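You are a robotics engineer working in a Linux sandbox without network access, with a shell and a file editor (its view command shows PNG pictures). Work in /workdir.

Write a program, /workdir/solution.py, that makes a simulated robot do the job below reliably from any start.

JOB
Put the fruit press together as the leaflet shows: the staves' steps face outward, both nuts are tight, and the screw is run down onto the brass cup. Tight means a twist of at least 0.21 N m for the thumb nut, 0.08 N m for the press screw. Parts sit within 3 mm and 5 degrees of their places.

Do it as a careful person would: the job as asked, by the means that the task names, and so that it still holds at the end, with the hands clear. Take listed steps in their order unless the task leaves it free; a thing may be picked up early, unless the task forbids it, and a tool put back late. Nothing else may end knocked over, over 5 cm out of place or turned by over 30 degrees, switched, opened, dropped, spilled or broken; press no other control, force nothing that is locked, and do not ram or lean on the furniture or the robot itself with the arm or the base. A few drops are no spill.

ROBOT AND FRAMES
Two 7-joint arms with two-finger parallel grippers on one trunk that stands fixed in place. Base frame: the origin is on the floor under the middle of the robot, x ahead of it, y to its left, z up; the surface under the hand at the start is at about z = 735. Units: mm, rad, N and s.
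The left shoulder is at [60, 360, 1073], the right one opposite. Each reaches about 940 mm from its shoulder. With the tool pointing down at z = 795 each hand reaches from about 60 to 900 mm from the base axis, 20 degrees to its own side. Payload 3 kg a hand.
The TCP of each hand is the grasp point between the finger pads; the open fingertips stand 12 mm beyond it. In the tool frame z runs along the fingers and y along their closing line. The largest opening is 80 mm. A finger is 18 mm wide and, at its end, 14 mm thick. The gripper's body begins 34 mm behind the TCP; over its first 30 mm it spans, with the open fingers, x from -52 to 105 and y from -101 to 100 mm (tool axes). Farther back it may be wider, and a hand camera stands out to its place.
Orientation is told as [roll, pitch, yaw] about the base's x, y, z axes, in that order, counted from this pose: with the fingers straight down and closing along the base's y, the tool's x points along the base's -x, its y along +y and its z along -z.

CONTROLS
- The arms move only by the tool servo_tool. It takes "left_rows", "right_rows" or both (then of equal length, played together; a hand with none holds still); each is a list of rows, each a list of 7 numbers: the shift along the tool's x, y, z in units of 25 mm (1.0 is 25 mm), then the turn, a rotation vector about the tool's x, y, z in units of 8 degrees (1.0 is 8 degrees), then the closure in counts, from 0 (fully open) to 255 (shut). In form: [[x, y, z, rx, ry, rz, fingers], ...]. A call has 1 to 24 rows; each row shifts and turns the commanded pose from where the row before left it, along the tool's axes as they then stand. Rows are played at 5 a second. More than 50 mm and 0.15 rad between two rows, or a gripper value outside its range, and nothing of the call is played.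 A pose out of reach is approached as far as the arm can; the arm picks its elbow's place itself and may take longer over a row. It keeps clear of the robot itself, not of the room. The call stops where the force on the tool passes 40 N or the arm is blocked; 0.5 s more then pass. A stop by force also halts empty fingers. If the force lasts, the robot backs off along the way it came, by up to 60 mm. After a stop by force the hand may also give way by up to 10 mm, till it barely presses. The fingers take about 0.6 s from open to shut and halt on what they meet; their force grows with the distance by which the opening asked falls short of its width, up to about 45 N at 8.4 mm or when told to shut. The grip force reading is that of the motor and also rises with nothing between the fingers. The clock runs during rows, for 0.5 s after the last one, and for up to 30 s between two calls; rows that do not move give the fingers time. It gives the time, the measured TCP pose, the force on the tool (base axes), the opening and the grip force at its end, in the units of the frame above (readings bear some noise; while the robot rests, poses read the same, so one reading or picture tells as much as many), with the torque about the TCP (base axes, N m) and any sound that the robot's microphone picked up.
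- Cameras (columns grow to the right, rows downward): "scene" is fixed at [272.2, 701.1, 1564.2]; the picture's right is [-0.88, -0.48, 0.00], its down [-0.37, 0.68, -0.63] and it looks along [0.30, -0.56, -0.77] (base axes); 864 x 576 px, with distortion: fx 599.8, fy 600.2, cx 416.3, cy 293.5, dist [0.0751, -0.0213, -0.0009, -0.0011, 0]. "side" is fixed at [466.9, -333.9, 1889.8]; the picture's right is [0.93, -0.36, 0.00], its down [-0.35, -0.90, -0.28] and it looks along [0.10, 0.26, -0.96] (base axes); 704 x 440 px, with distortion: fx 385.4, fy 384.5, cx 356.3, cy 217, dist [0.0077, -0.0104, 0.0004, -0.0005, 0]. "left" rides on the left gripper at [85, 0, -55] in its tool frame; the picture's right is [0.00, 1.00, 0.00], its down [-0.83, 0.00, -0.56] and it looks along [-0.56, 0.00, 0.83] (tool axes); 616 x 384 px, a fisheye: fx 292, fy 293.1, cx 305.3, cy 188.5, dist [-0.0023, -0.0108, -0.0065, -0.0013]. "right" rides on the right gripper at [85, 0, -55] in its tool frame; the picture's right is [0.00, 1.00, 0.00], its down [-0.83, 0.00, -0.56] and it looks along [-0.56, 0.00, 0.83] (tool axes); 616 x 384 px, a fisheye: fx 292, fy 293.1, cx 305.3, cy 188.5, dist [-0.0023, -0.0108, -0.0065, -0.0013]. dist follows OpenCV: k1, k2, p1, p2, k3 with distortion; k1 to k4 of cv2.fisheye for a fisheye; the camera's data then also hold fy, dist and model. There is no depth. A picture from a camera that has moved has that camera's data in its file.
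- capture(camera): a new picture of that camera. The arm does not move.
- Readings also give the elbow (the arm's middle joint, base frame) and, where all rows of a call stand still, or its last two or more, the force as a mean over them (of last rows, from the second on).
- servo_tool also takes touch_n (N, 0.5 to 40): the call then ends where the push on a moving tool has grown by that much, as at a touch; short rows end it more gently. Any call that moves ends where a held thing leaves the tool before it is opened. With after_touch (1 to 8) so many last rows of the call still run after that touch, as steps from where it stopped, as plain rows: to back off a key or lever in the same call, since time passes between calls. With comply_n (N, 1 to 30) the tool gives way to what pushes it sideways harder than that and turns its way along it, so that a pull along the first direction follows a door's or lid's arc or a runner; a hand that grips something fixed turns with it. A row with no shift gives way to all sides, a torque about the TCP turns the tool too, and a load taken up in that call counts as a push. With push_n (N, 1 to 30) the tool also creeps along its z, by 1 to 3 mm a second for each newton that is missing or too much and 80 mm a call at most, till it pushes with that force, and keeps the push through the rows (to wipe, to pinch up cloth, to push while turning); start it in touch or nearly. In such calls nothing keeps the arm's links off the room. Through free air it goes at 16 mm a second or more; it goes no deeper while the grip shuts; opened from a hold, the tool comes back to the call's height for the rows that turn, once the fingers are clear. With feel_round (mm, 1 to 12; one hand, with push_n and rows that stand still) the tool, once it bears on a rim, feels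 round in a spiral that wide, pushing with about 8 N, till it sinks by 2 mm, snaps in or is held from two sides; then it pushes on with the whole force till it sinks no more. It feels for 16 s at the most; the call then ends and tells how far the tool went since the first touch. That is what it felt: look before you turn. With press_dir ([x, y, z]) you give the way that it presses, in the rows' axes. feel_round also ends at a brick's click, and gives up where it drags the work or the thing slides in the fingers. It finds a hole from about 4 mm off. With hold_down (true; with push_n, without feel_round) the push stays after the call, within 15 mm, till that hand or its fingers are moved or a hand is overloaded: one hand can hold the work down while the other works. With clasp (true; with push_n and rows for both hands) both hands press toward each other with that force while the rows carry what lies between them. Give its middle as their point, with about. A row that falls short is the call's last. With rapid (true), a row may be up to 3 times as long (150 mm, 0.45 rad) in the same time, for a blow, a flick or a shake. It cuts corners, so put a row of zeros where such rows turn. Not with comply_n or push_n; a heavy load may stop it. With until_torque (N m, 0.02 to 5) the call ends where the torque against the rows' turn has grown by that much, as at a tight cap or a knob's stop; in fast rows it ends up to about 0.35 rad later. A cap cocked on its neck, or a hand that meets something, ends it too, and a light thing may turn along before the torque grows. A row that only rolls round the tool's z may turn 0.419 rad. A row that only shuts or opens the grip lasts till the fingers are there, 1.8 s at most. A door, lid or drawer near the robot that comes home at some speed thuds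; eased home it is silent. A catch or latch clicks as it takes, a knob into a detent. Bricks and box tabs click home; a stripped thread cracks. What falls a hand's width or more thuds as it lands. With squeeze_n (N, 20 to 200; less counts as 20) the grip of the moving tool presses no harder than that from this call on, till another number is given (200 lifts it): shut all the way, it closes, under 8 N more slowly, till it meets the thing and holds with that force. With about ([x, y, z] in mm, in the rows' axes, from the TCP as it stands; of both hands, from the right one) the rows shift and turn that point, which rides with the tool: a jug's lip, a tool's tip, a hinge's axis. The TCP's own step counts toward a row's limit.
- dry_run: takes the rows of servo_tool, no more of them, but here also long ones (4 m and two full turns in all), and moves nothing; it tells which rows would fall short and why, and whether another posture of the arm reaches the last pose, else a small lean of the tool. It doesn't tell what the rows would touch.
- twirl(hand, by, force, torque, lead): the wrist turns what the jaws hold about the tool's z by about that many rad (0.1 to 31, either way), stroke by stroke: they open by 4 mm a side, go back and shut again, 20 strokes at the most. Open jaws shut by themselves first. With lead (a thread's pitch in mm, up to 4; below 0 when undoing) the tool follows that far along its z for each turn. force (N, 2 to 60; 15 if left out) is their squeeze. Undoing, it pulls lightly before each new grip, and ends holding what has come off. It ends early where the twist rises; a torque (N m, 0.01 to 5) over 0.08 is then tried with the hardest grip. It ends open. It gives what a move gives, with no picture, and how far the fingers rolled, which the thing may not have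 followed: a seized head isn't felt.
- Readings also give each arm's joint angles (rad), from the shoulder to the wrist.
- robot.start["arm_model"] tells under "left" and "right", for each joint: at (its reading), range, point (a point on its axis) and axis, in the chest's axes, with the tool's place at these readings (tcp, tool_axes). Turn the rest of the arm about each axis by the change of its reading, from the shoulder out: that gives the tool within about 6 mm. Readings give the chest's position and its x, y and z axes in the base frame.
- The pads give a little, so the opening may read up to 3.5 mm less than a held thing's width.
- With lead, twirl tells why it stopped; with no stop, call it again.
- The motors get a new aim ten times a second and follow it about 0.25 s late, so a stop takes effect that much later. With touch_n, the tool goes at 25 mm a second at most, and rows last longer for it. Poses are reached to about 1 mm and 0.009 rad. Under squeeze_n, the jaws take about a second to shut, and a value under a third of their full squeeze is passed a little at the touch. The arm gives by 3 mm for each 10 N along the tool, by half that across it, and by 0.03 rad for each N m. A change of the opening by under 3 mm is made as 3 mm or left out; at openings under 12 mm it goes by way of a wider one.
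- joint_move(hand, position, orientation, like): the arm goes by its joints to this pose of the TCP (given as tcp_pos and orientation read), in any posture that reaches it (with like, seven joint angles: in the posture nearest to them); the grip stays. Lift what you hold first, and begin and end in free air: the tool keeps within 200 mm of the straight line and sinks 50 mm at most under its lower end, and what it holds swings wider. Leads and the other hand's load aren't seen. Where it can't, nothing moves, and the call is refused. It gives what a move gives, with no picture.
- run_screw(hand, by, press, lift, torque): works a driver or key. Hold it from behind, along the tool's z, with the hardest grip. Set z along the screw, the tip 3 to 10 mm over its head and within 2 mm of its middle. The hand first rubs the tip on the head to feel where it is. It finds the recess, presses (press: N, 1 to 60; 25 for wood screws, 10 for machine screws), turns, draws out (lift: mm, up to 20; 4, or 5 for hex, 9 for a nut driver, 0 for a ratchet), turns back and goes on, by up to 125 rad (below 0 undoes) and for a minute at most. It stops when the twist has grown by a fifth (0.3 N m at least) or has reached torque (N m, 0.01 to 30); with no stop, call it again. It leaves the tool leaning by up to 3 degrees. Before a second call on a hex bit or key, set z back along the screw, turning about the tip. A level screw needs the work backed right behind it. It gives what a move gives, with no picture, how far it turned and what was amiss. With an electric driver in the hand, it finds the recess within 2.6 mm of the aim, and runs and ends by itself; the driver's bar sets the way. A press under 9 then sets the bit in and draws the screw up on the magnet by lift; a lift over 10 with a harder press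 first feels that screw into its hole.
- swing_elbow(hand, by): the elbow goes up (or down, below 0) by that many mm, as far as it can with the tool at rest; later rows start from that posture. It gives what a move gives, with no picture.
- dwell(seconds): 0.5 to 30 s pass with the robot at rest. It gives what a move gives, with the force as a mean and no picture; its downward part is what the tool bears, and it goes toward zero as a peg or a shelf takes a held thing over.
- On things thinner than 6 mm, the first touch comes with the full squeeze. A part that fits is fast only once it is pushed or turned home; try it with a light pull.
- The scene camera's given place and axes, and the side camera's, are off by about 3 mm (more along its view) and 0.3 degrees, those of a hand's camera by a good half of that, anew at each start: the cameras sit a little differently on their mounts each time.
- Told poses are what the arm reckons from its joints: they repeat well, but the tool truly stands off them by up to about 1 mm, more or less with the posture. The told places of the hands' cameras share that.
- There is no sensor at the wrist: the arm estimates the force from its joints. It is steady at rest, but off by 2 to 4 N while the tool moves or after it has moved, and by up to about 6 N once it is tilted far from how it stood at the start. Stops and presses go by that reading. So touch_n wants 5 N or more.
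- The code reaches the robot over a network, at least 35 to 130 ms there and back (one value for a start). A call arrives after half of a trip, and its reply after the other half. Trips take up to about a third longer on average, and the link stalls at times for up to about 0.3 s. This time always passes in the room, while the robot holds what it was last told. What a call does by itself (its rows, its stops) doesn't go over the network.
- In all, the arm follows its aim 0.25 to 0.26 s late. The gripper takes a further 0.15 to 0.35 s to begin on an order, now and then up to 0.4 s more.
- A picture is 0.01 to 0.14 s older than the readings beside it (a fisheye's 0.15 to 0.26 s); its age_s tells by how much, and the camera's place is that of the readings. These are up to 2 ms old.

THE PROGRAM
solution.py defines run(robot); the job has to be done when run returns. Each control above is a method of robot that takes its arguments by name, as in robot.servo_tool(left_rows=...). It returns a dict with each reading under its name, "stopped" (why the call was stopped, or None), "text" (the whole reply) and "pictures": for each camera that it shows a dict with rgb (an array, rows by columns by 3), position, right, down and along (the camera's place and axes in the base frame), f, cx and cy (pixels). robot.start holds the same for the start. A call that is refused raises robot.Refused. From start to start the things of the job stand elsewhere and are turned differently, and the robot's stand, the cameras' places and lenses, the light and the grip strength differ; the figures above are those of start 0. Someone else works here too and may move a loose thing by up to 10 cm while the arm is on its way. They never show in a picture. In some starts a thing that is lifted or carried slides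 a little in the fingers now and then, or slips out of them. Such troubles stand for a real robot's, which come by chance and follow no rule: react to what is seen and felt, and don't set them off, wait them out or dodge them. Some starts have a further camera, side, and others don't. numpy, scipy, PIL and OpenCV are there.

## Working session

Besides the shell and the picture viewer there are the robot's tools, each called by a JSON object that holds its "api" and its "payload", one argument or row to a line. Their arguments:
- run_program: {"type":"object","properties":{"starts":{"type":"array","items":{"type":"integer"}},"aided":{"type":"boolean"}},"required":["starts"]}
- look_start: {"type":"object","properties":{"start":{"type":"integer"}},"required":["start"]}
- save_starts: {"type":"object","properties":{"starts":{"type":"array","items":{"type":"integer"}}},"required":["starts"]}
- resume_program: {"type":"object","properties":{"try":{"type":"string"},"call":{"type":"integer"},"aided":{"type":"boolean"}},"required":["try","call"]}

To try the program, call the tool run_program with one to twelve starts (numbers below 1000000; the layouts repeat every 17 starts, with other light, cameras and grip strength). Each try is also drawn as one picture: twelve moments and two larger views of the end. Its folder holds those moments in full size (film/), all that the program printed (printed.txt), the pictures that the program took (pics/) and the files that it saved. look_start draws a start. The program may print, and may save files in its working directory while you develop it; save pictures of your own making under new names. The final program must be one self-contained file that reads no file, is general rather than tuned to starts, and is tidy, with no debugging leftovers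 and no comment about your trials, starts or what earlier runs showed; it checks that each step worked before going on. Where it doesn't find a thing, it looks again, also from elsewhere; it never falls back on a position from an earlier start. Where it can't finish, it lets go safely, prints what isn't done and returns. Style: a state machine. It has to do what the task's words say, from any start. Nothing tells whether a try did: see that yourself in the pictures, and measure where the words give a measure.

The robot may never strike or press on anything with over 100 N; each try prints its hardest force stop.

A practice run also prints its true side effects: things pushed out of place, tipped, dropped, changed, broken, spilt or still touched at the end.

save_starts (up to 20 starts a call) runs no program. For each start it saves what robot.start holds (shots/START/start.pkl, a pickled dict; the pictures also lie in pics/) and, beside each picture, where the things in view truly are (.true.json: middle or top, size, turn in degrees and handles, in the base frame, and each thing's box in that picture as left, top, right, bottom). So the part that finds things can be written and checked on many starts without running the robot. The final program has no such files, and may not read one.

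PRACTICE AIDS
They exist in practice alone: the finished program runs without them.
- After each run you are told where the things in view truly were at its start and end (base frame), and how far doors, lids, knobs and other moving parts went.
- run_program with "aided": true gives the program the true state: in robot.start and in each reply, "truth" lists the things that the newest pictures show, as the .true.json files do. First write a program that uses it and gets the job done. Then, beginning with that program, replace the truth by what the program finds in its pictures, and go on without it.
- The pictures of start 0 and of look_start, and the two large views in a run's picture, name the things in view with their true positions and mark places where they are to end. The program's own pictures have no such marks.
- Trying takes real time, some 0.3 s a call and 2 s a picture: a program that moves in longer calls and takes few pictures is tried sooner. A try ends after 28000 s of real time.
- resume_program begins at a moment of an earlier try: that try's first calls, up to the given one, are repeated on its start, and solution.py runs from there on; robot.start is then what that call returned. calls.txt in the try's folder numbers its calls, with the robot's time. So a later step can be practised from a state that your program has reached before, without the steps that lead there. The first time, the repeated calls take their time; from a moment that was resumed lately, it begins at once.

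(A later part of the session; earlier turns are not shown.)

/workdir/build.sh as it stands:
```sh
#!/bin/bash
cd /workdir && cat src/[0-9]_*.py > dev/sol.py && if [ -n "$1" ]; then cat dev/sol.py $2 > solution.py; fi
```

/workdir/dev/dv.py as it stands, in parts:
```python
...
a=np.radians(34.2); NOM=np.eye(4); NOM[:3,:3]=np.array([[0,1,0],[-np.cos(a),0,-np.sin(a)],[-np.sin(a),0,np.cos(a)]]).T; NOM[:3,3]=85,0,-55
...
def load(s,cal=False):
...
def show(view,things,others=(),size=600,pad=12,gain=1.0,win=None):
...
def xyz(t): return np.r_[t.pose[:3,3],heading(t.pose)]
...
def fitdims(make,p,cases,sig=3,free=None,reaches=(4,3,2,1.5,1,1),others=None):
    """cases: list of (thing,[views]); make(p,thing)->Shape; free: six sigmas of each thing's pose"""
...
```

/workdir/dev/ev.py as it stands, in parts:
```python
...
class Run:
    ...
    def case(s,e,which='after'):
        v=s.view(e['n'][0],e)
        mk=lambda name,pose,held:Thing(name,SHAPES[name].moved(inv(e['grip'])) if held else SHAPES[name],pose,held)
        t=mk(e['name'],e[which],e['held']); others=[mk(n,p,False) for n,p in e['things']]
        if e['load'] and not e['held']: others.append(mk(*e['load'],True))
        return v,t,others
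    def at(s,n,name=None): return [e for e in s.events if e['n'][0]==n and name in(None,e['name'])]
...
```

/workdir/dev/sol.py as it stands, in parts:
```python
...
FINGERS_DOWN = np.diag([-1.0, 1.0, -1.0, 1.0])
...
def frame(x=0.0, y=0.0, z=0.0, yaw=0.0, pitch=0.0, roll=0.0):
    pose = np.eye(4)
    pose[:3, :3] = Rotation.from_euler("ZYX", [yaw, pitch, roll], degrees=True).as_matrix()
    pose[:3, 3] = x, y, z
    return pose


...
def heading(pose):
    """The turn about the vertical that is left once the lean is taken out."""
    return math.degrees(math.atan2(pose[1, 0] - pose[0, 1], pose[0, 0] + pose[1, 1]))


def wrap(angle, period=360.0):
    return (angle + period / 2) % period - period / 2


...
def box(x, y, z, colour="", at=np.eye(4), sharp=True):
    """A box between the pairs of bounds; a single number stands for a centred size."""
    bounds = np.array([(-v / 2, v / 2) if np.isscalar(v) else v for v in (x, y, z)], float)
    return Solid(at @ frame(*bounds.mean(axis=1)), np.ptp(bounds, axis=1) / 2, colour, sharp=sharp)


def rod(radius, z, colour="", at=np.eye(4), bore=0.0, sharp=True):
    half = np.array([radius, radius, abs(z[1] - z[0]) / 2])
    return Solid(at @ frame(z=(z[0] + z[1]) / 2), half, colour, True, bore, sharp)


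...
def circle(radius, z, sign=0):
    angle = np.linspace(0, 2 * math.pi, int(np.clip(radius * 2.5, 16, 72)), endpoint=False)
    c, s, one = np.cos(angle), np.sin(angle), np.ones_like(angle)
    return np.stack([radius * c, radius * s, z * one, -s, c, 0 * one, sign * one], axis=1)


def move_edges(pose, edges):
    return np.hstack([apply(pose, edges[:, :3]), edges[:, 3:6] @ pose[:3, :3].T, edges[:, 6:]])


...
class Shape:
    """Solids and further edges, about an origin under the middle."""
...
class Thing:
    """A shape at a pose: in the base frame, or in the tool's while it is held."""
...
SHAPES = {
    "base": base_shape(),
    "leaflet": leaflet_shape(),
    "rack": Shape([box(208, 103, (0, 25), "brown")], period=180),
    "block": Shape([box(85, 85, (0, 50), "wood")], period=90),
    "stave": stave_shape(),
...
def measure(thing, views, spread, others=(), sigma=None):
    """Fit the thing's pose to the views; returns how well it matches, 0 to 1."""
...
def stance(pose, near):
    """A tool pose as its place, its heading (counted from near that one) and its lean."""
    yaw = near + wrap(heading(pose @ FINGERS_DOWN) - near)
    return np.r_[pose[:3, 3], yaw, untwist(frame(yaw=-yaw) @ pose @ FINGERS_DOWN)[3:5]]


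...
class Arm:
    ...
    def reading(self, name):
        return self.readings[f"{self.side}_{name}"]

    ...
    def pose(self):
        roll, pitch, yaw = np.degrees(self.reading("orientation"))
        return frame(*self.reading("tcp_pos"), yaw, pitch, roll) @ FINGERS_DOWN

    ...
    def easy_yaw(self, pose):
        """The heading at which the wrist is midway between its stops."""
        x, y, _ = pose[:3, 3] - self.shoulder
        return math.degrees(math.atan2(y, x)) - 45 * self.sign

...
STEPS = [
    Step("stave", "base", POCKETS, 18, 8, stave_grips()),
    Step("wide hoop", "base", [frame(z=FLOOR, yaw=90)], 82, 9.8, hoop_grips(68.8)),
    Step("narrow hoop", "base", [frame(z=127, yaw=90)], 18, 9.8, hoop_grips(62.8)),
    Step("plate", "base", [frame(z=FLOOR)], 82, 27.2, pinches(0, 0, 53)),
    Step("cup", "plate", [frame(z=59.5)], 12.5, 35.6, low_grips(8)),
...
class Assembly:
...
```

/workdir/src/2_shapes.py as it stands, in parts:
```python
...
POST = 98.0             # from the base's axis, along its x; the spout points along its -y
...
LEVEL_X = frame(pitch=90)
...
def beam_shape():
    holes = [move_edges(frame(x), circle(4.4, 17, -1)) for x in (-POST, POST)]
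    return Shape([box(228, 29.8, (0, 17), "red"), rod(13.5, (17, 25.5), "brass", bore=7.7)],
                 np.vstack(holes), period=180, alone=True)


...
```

View /workdir/out/b.png

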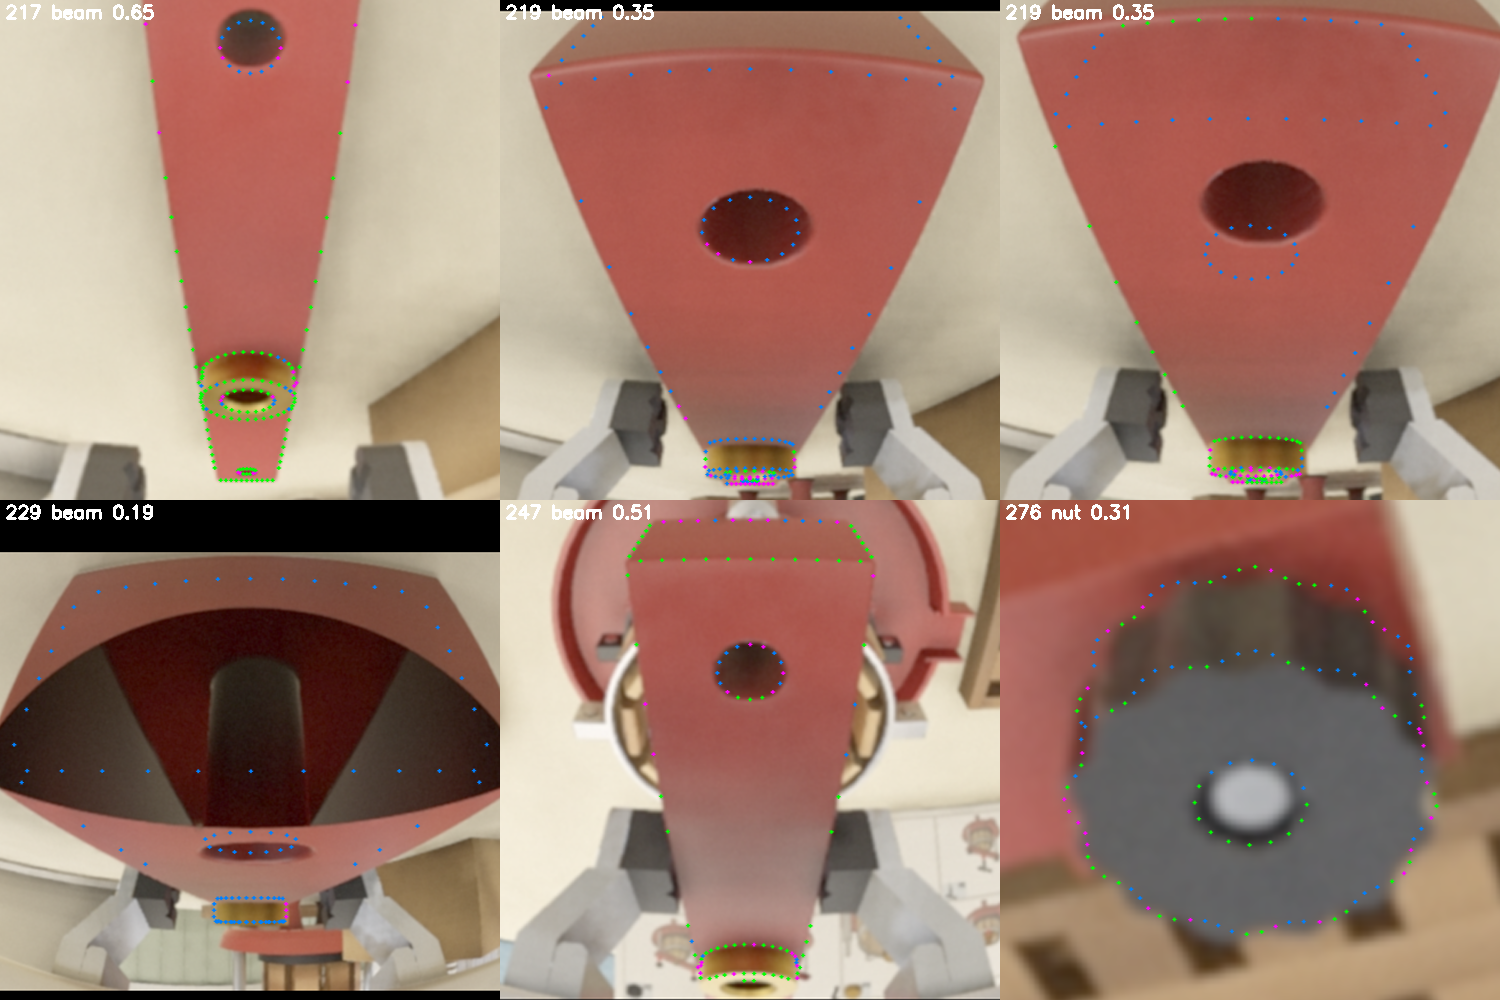

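```bash
cd /workdir/dev && python3 ev.py 019_start20 234 236 240 234:raw 365 365:raw
```

```text
(no output)
```

View /workdir/out/a.png

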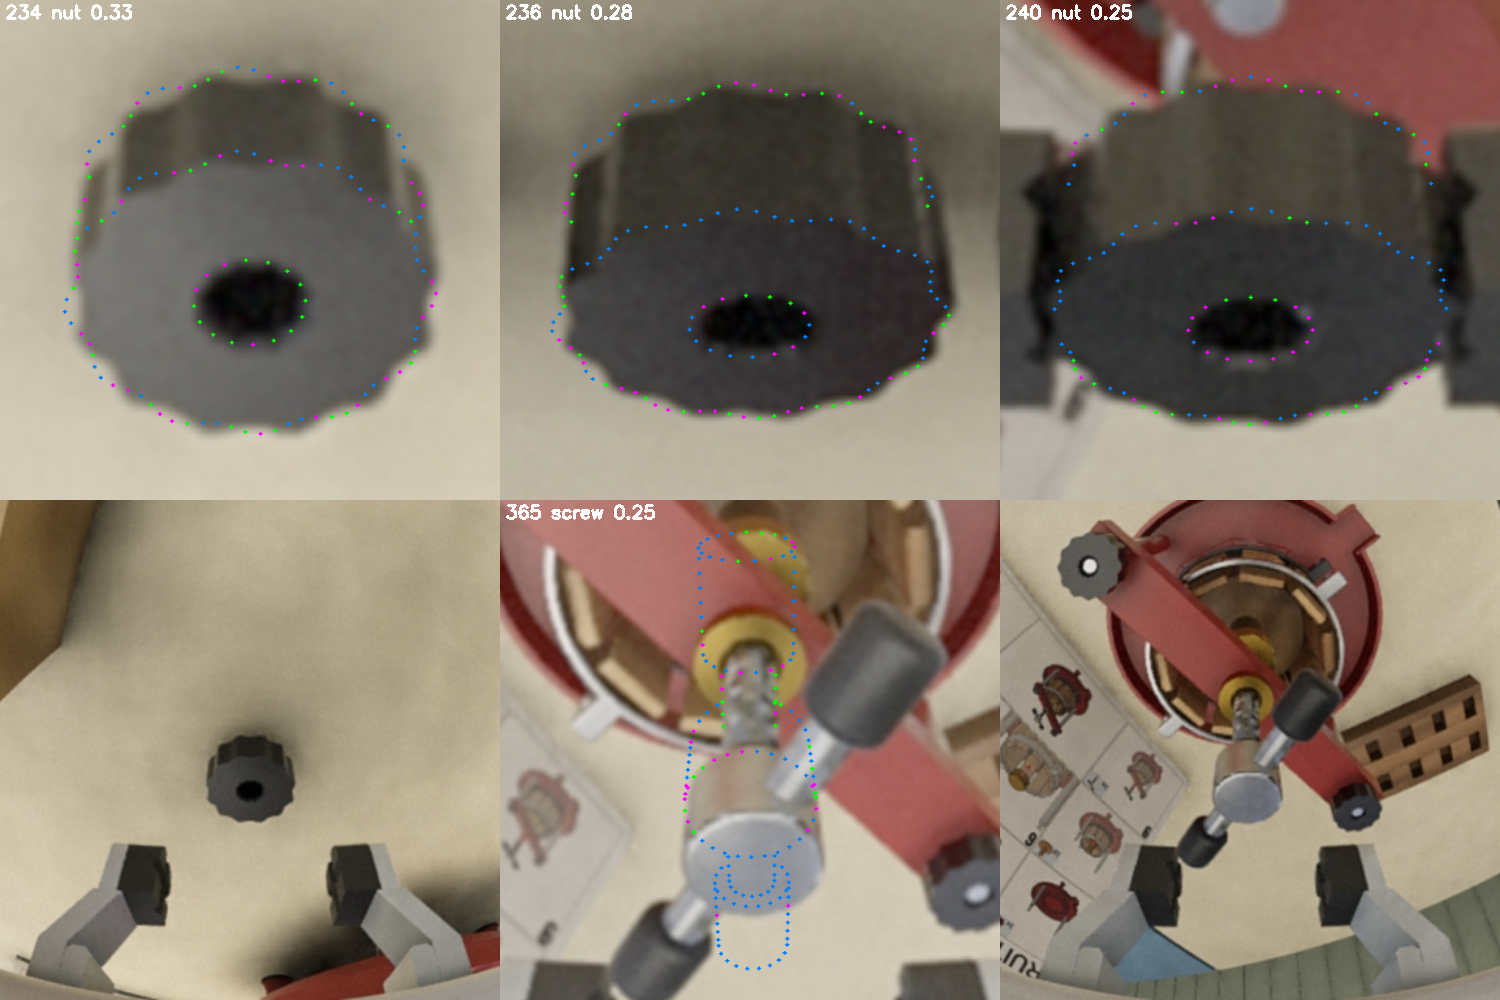

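```bash
cd /workdir/dev && cat >> ev.py <<'E'
def checkpoint(blob):
    import io,zlib
    d={'shape'+k:v for k,v in SHAPES.items()}; d.update({k:v for k,v in vars(sol).items() if isinstance(v,type)})
    for s in STEPS:
        d['step'+s.name]=s; d.update({'grip%s%d'%(s.name,i):g for i,g in enumerate(s.grips)})
    class U(pickle.Unpickler):
        def persistent_load(self,k): return d.get(k)
    A=Assembly.__new__(Assembly); A.__dict__.update(U(io.BytesIO(zlib.decompress(blob))).load()); return A
E
python3 - <<'E'
from ev import *
S=pickle.load(open('/workdir/shots/2/start.pkl','rb'))
print({k:(np.round(np.degrees(v)) if k in('range','at') else '') for k,v in S['arm_model']['left'].items()}); print(np.round(np.degrees(S['arm_model']['right']['range'])).T)
R=Run('019_start19')
for n,name,blob in R.D['checks']:
    if name in('GRASP','ALIGN','RECOVER') and n<180:
        A=checkpoint(blob); a=A.plan.arm
        mine=wrap(heading(a.pose@FINGERS_DOWN)-a.easy_yaw(a.pose))
        print(n,name[:3],a.side[0],stance(a.pose,0).round(0),np.degrees(a.reading('joint angles')).round(0),'wound %.0f mine %.0f'%(a.wound,mine),np.round(a.reading('elbow')))
E
cat > b1.py <<'E'
from ev import *
def mk(p,t):
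    L,W,H,hole,post,br,bh,bore=p
    holes = [move_edges(frame(x), circle(hole, H, -1)) for x in (-post, post)]
    return Shape([box(L, W, (0, H), "red"), rod(br, (H, bh), "brass", bore=bore)], np.vstack(holes), period=180)
cases=[]
for run in ('018_start0','019_start34','019_start19','019_start20'):
    R=Run(run); E=[e for e in R.events if e['name']=='beam' and not e['held'] and e['after'][2,3]<760 and len(e['n'])==1 and e['n'][0]!=229]
    vs=[R.case(e)[0] for e in E]; t=R.case(E[0])[1]; cases.append((t,vs))
fitdims(mk,[228,29.8,17,4.4,98,13.5,25.5,7.7],cases,sig=2,free=(3,3,0.4,0,0,2),reaches=(6,4,3,2,1.5,1,1))
for t,vs in cases: print(xyz(t),[round(measure(t,[v],(.1,.1,0,0,0,.1)),2) for v in vs])
E
python3 b1.py
```

```text
{'at': array([ 12., -21.,   8., 134.,   3.,  67.,  18.]), 'range': array([[-164.,  164.],
       [ -99.,   99.],
       [-164.,  164.],
       [   6.,  174.],
       [-164.,  164.],
       [ -33.,  179.],
       [-209.,  119.]]), 'point': '', 'axis': '', 'slides': '', 'tcp': '', 'tool_axes': ''}
[[-164.  -99. -164.    6. -164.  -33. -209.]
 [ 164.   99.  164.  174.  164.  179.  119.]]
24 GRA l [504. 174. 882. -89.   0.  -0.] [ 20.   8.   3. 141.  -0.  31. -67.] wound -22 mine -22 [ 175.  314. 1375.]
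29 ALI l [ 643.  -19.  911. -154.   -0.    0.] [  24.   36.   10.   91.   -8.   54. -117.] wound -72 mine -76 [ 283.  242. 1281.]
37 GRA l [547. 175. 884. -89.  -0.  -0.] [ 23.  13.  -2. 133.   1.  34. -68.] wound -23 mine -23 [ 200.  304. 1363.]
42 ALI l [677. -14. 999. 170.  -0.   0.] [  23.   35.   12.   79.   -7.   67. -155.] wound -110 mine -114 [ 283.  249. 1284.]
50 GRA l [589. 176. 885. -89.   0. -10.] [ 21.  17.  -3. 127.  18.  34. -86.] wound -41 mine -25 [ 221.  303. 1351.]
55 ALI l [ 655. -118.  913.  -10.    0.  -10.] [ 48.  44. -11.  80.   3.  48.  28.] wound 73 mine 73 [ 258.  164. 1243.]
63 GRA l [632. 128. 885. -89.   0. -10.] [ 11.  25.  10. 116.   9.  36. -76.] wound -31 mine -22 [ 260.  307. 1326.]
68 ALI l [ 621.  -37.  996. -118.    0.  -10.] [ 20.  28.  16.  92.   2.  59. -85.] wound -40 mine -38 [ 260.  264. 1313.]
76 GRA l [675. 120. 885. -90.   0.  10.] [ 23.  34.   1.  98. -12.  53. -59.] wound -14 mine -23 [ 285.  264. 1289.]
81 ALI l [614. -78. 997. -82.   0.  10.] [ 36.  37.   6.  74. -10.  76. -38.] wound 7 mine 1 [ 263.  203. 1275.]
90 GRA r [589. 123. 883.  91.   0.  -0.] [ 47.  42.  -6.  85.   5.  53. -51.] wound 6 mine 4 [ 252. -167. 1254.]
95 ALI r [ 627. -103.  999.  134.   -0.    0.] [  29.   17.   -5.  107.    1.   56. -110.] wound 65 mine 64 [ 212. -285. 1352.]
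103 GRA r [507. 123. 883.  92.  -0.  -0.] [ 51.  32.  -4. 102.   3.  46. -46.] wound 1 mine -1 [ 213. -179. 1298.]
109 ALI r [706. -28. 993. -46.   0.  -0.] [ 48.  40. -29.  77.  19.  68.  63.] wound -108 mine -118 [ 261. -195. 1271.]
117 GRA r [631. 172. 885.  90.   0. -10.] [ 39.  51.   5.  70.   5.  52. -51.] wound 6 mine 2 [ 289. -169. 1207.]
123 ALI r [718. -53. 996. -82.   0. -10.] [ 51.  44. -36.  72.  15.  73. 101.] wound -146 mine -152 [ 265. -181. 1253.]
132 GRA l [673. 178. 886. -91.  -0. -20.] [  24.   29.  -12.  109.   37.   45. -104.] wound -59 mine -29 [ 270.  285. 1311.]
138 ALI l [ 687. -114.  998.   26.    0.  -20.] [ 68.  54. -46.  65.  20.  63.  58.] wound 103 mine 108 [ 223.  114. 1213.]
147 GRA r [547. 128. 884.  91.   0.  10.] [ 73.  47. -35.  85.  20.  63. -55.] wound 10 mine 1 [ 185. -109. 1241.]
153 ALI r [ 711.  -95.  997. -118.    0.   10.] [ -15.   35.   44.   94.  -22.   54. -208.] wound 163 mine 175 [ 296. -365. 1298.]
163 GRA l [589. 278. 796. -40.   0.  20.] [ 137.  -57. -119.  111.  -60.   75.    9.] wound 54 mine 14 [ 318.  505. 1211.]
168 ALI l [680.  16. 916.  80.   0.  20.] [ 162.  -52. -125.   92.  -27.   50.  119.] wound 164 mine 154 [ 345.  381. 1230.]
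173 REC l [681.  20. 863.  80.  -0.  19.] [ 164.  -56. -129.   92.  -30.   46.  119.] wound 164 mine 153 [ 357.  378. 1208.]
175 ALI l [681.  16. 916.  80.   0.  19.] [ 164.  -51. -127.   92.  -26.   50.  119.] wound 164 mine 154 [ 344.  375. 1234.]
dims [226.81  29.61  18.06   4.69  97.74  13.44  26.17   7.89] sd [0.26 0.06 0.12 0.03 0.12 0.04 0.13 0.08] match 0.67
[ 755.05 -402.58  734.66  107.7 ] [0.78, 0.68]
[ 754.49 -402.21  735.43  107.99] [0.8, 0.44, 0.76, 0.77, 0.73, 0.81]
[ 698.25 -426.79  734.72  100.37] [0.65, 0.52]
[ 681.77 -387.57  735.04  115.48] [0.78, 0.69]
```

```bash
cd /workdir && python3 - <<'E'
def sub(path, old, new, count=1):
    s=open(path).read(); assert old in s, (path, old); open(path,'w').write(s.replace(old,new,count))
sub('src/2_shapes.py','''    holes = [move_edges(frame(x), circle(4.4, 17, -1)) for x in (-POST, POST)]
    return Shape([box(228, 29.8, (0, 17), "red"), rod(13.5, (17, 25.5), "brass", bore=7.7)],''','''    holes = [move_edges(frame(x), circle(4.7, 18, -1)) for x in (-POST, POST)]
    return Shape([box(227.4, 29.7, (0, 18), "red"), rod(13.45, (18, 26.1), "brass", bore=7.9)],''')
E
./build.sh; cd dev; cat > s1.py <<'E'
from ev import *
ims=[]
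for run,n in (('019_start19',416),('019_start34',386),('019_start20',365)):
    R=Run(run); e=R.at(n)[0]; v,t,o=R.case(e,'before')
    beam=[x for x in o if x.name=='beam'][0]; 
    best=[]
    x,y=v.pose[:2,3]
    for z in (875,881,887):
      for a in range(-48,49,12):
        t.pose=frame(x,y,z,heading(v.pose@FINGERS_DOWN)+a); best.append((measure(t,[v],(4,4,4,0,0,7),[]),a,t.pose))
    m,a,t.pose=max(best,key=lambda b:b[0]); print(run,m,a,xyz(t),stance(v.pose,0)); ims.append(show(v,[t],[],size=500,gain=1.3))
def mk(p,t):
    sr,h0,h1,hr,br,bz,k0,k1,kr=p
    bar = frame(z=bz) @ LEVEL_X
    return Shape([rod(sr, (0, h0)), rod(hr, (h0, h1), "steel"), rod(br, (-k0, k0), at=bar), rod(kr, (k0, k1), "dark", bar), rod(kr, (-k1, -k0), "dark", bar)], period=180)
cases=[]
for run in ('019_start34','019_start19','019_start20'):
    R=Run(run); E=[e for e in R.events if e['name']=='screw' and not e['held'] and e['after'][2,3]<760 and len(e['n'])==1]
    vs=[R.case(e)[0] for e in E]; _,t,o=R.case(E[0]); cases.append((t,vs))
fitdims(mk,[5.6,97,116,11.8,4.7,107,26,45,7.7],cases,sig=2,free=(3,3,0.01,0,0,2),reaches=(4,3,2,1.5,1,1),others=[[Thing('b',SHAPES['block'],t.pose)] for t,_ in cases])
for t,vs in cases: print(xyz(t),[round(measure(t,[v],(.1,.1,0,0,0,.1)),2) for v in vs])
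ims+= [show(v,[cases[1][0]],[],size=500,gain=1.3) for v in cases[1][1]]+[show(cases[0][1][0],[cases[0][0]],[],size=500,gain=1.3)]
cv2.imwrite('../out/a.png',np.vstack([np.hstack(ims[:3]),np.hstack(ims[3:6])]))
E
python3 s1.py
```

```text
019_start19 0.4479352627691565 -24 [664.56 -66.29 875.9   82.33] [ 664.4   -66.7  1032.    103.52    1.6     4.93]
019_start34 0.515376929534695 -24 [ 580.07 -125.01  878.84   50.88] [ 579.7  -125.   1028.6    83.95    2.51  -15.53]
019_start20 0.520230838314716 -36 [726.64  -5.56 888.92  29.66] [ 725.9    -7.1  1045.2    60.67    0.4     1.03]
dims [  5.48  99.36 117.76  11.68   4.18 109.02  26.97  43.9    7.53] sd [0.22 0.25 0.14 0.04 0.05 0.17 0.11 0.13 0.04] match 0.65
[ 638.69 -396.51  735.     82.31] [0.65, 0.61]
[ 572.78 -387.16  735.     88.74] [0.64, 0.57]
[ 555.98 -323.93  735.     95.36] [0.6, 0.62]
```

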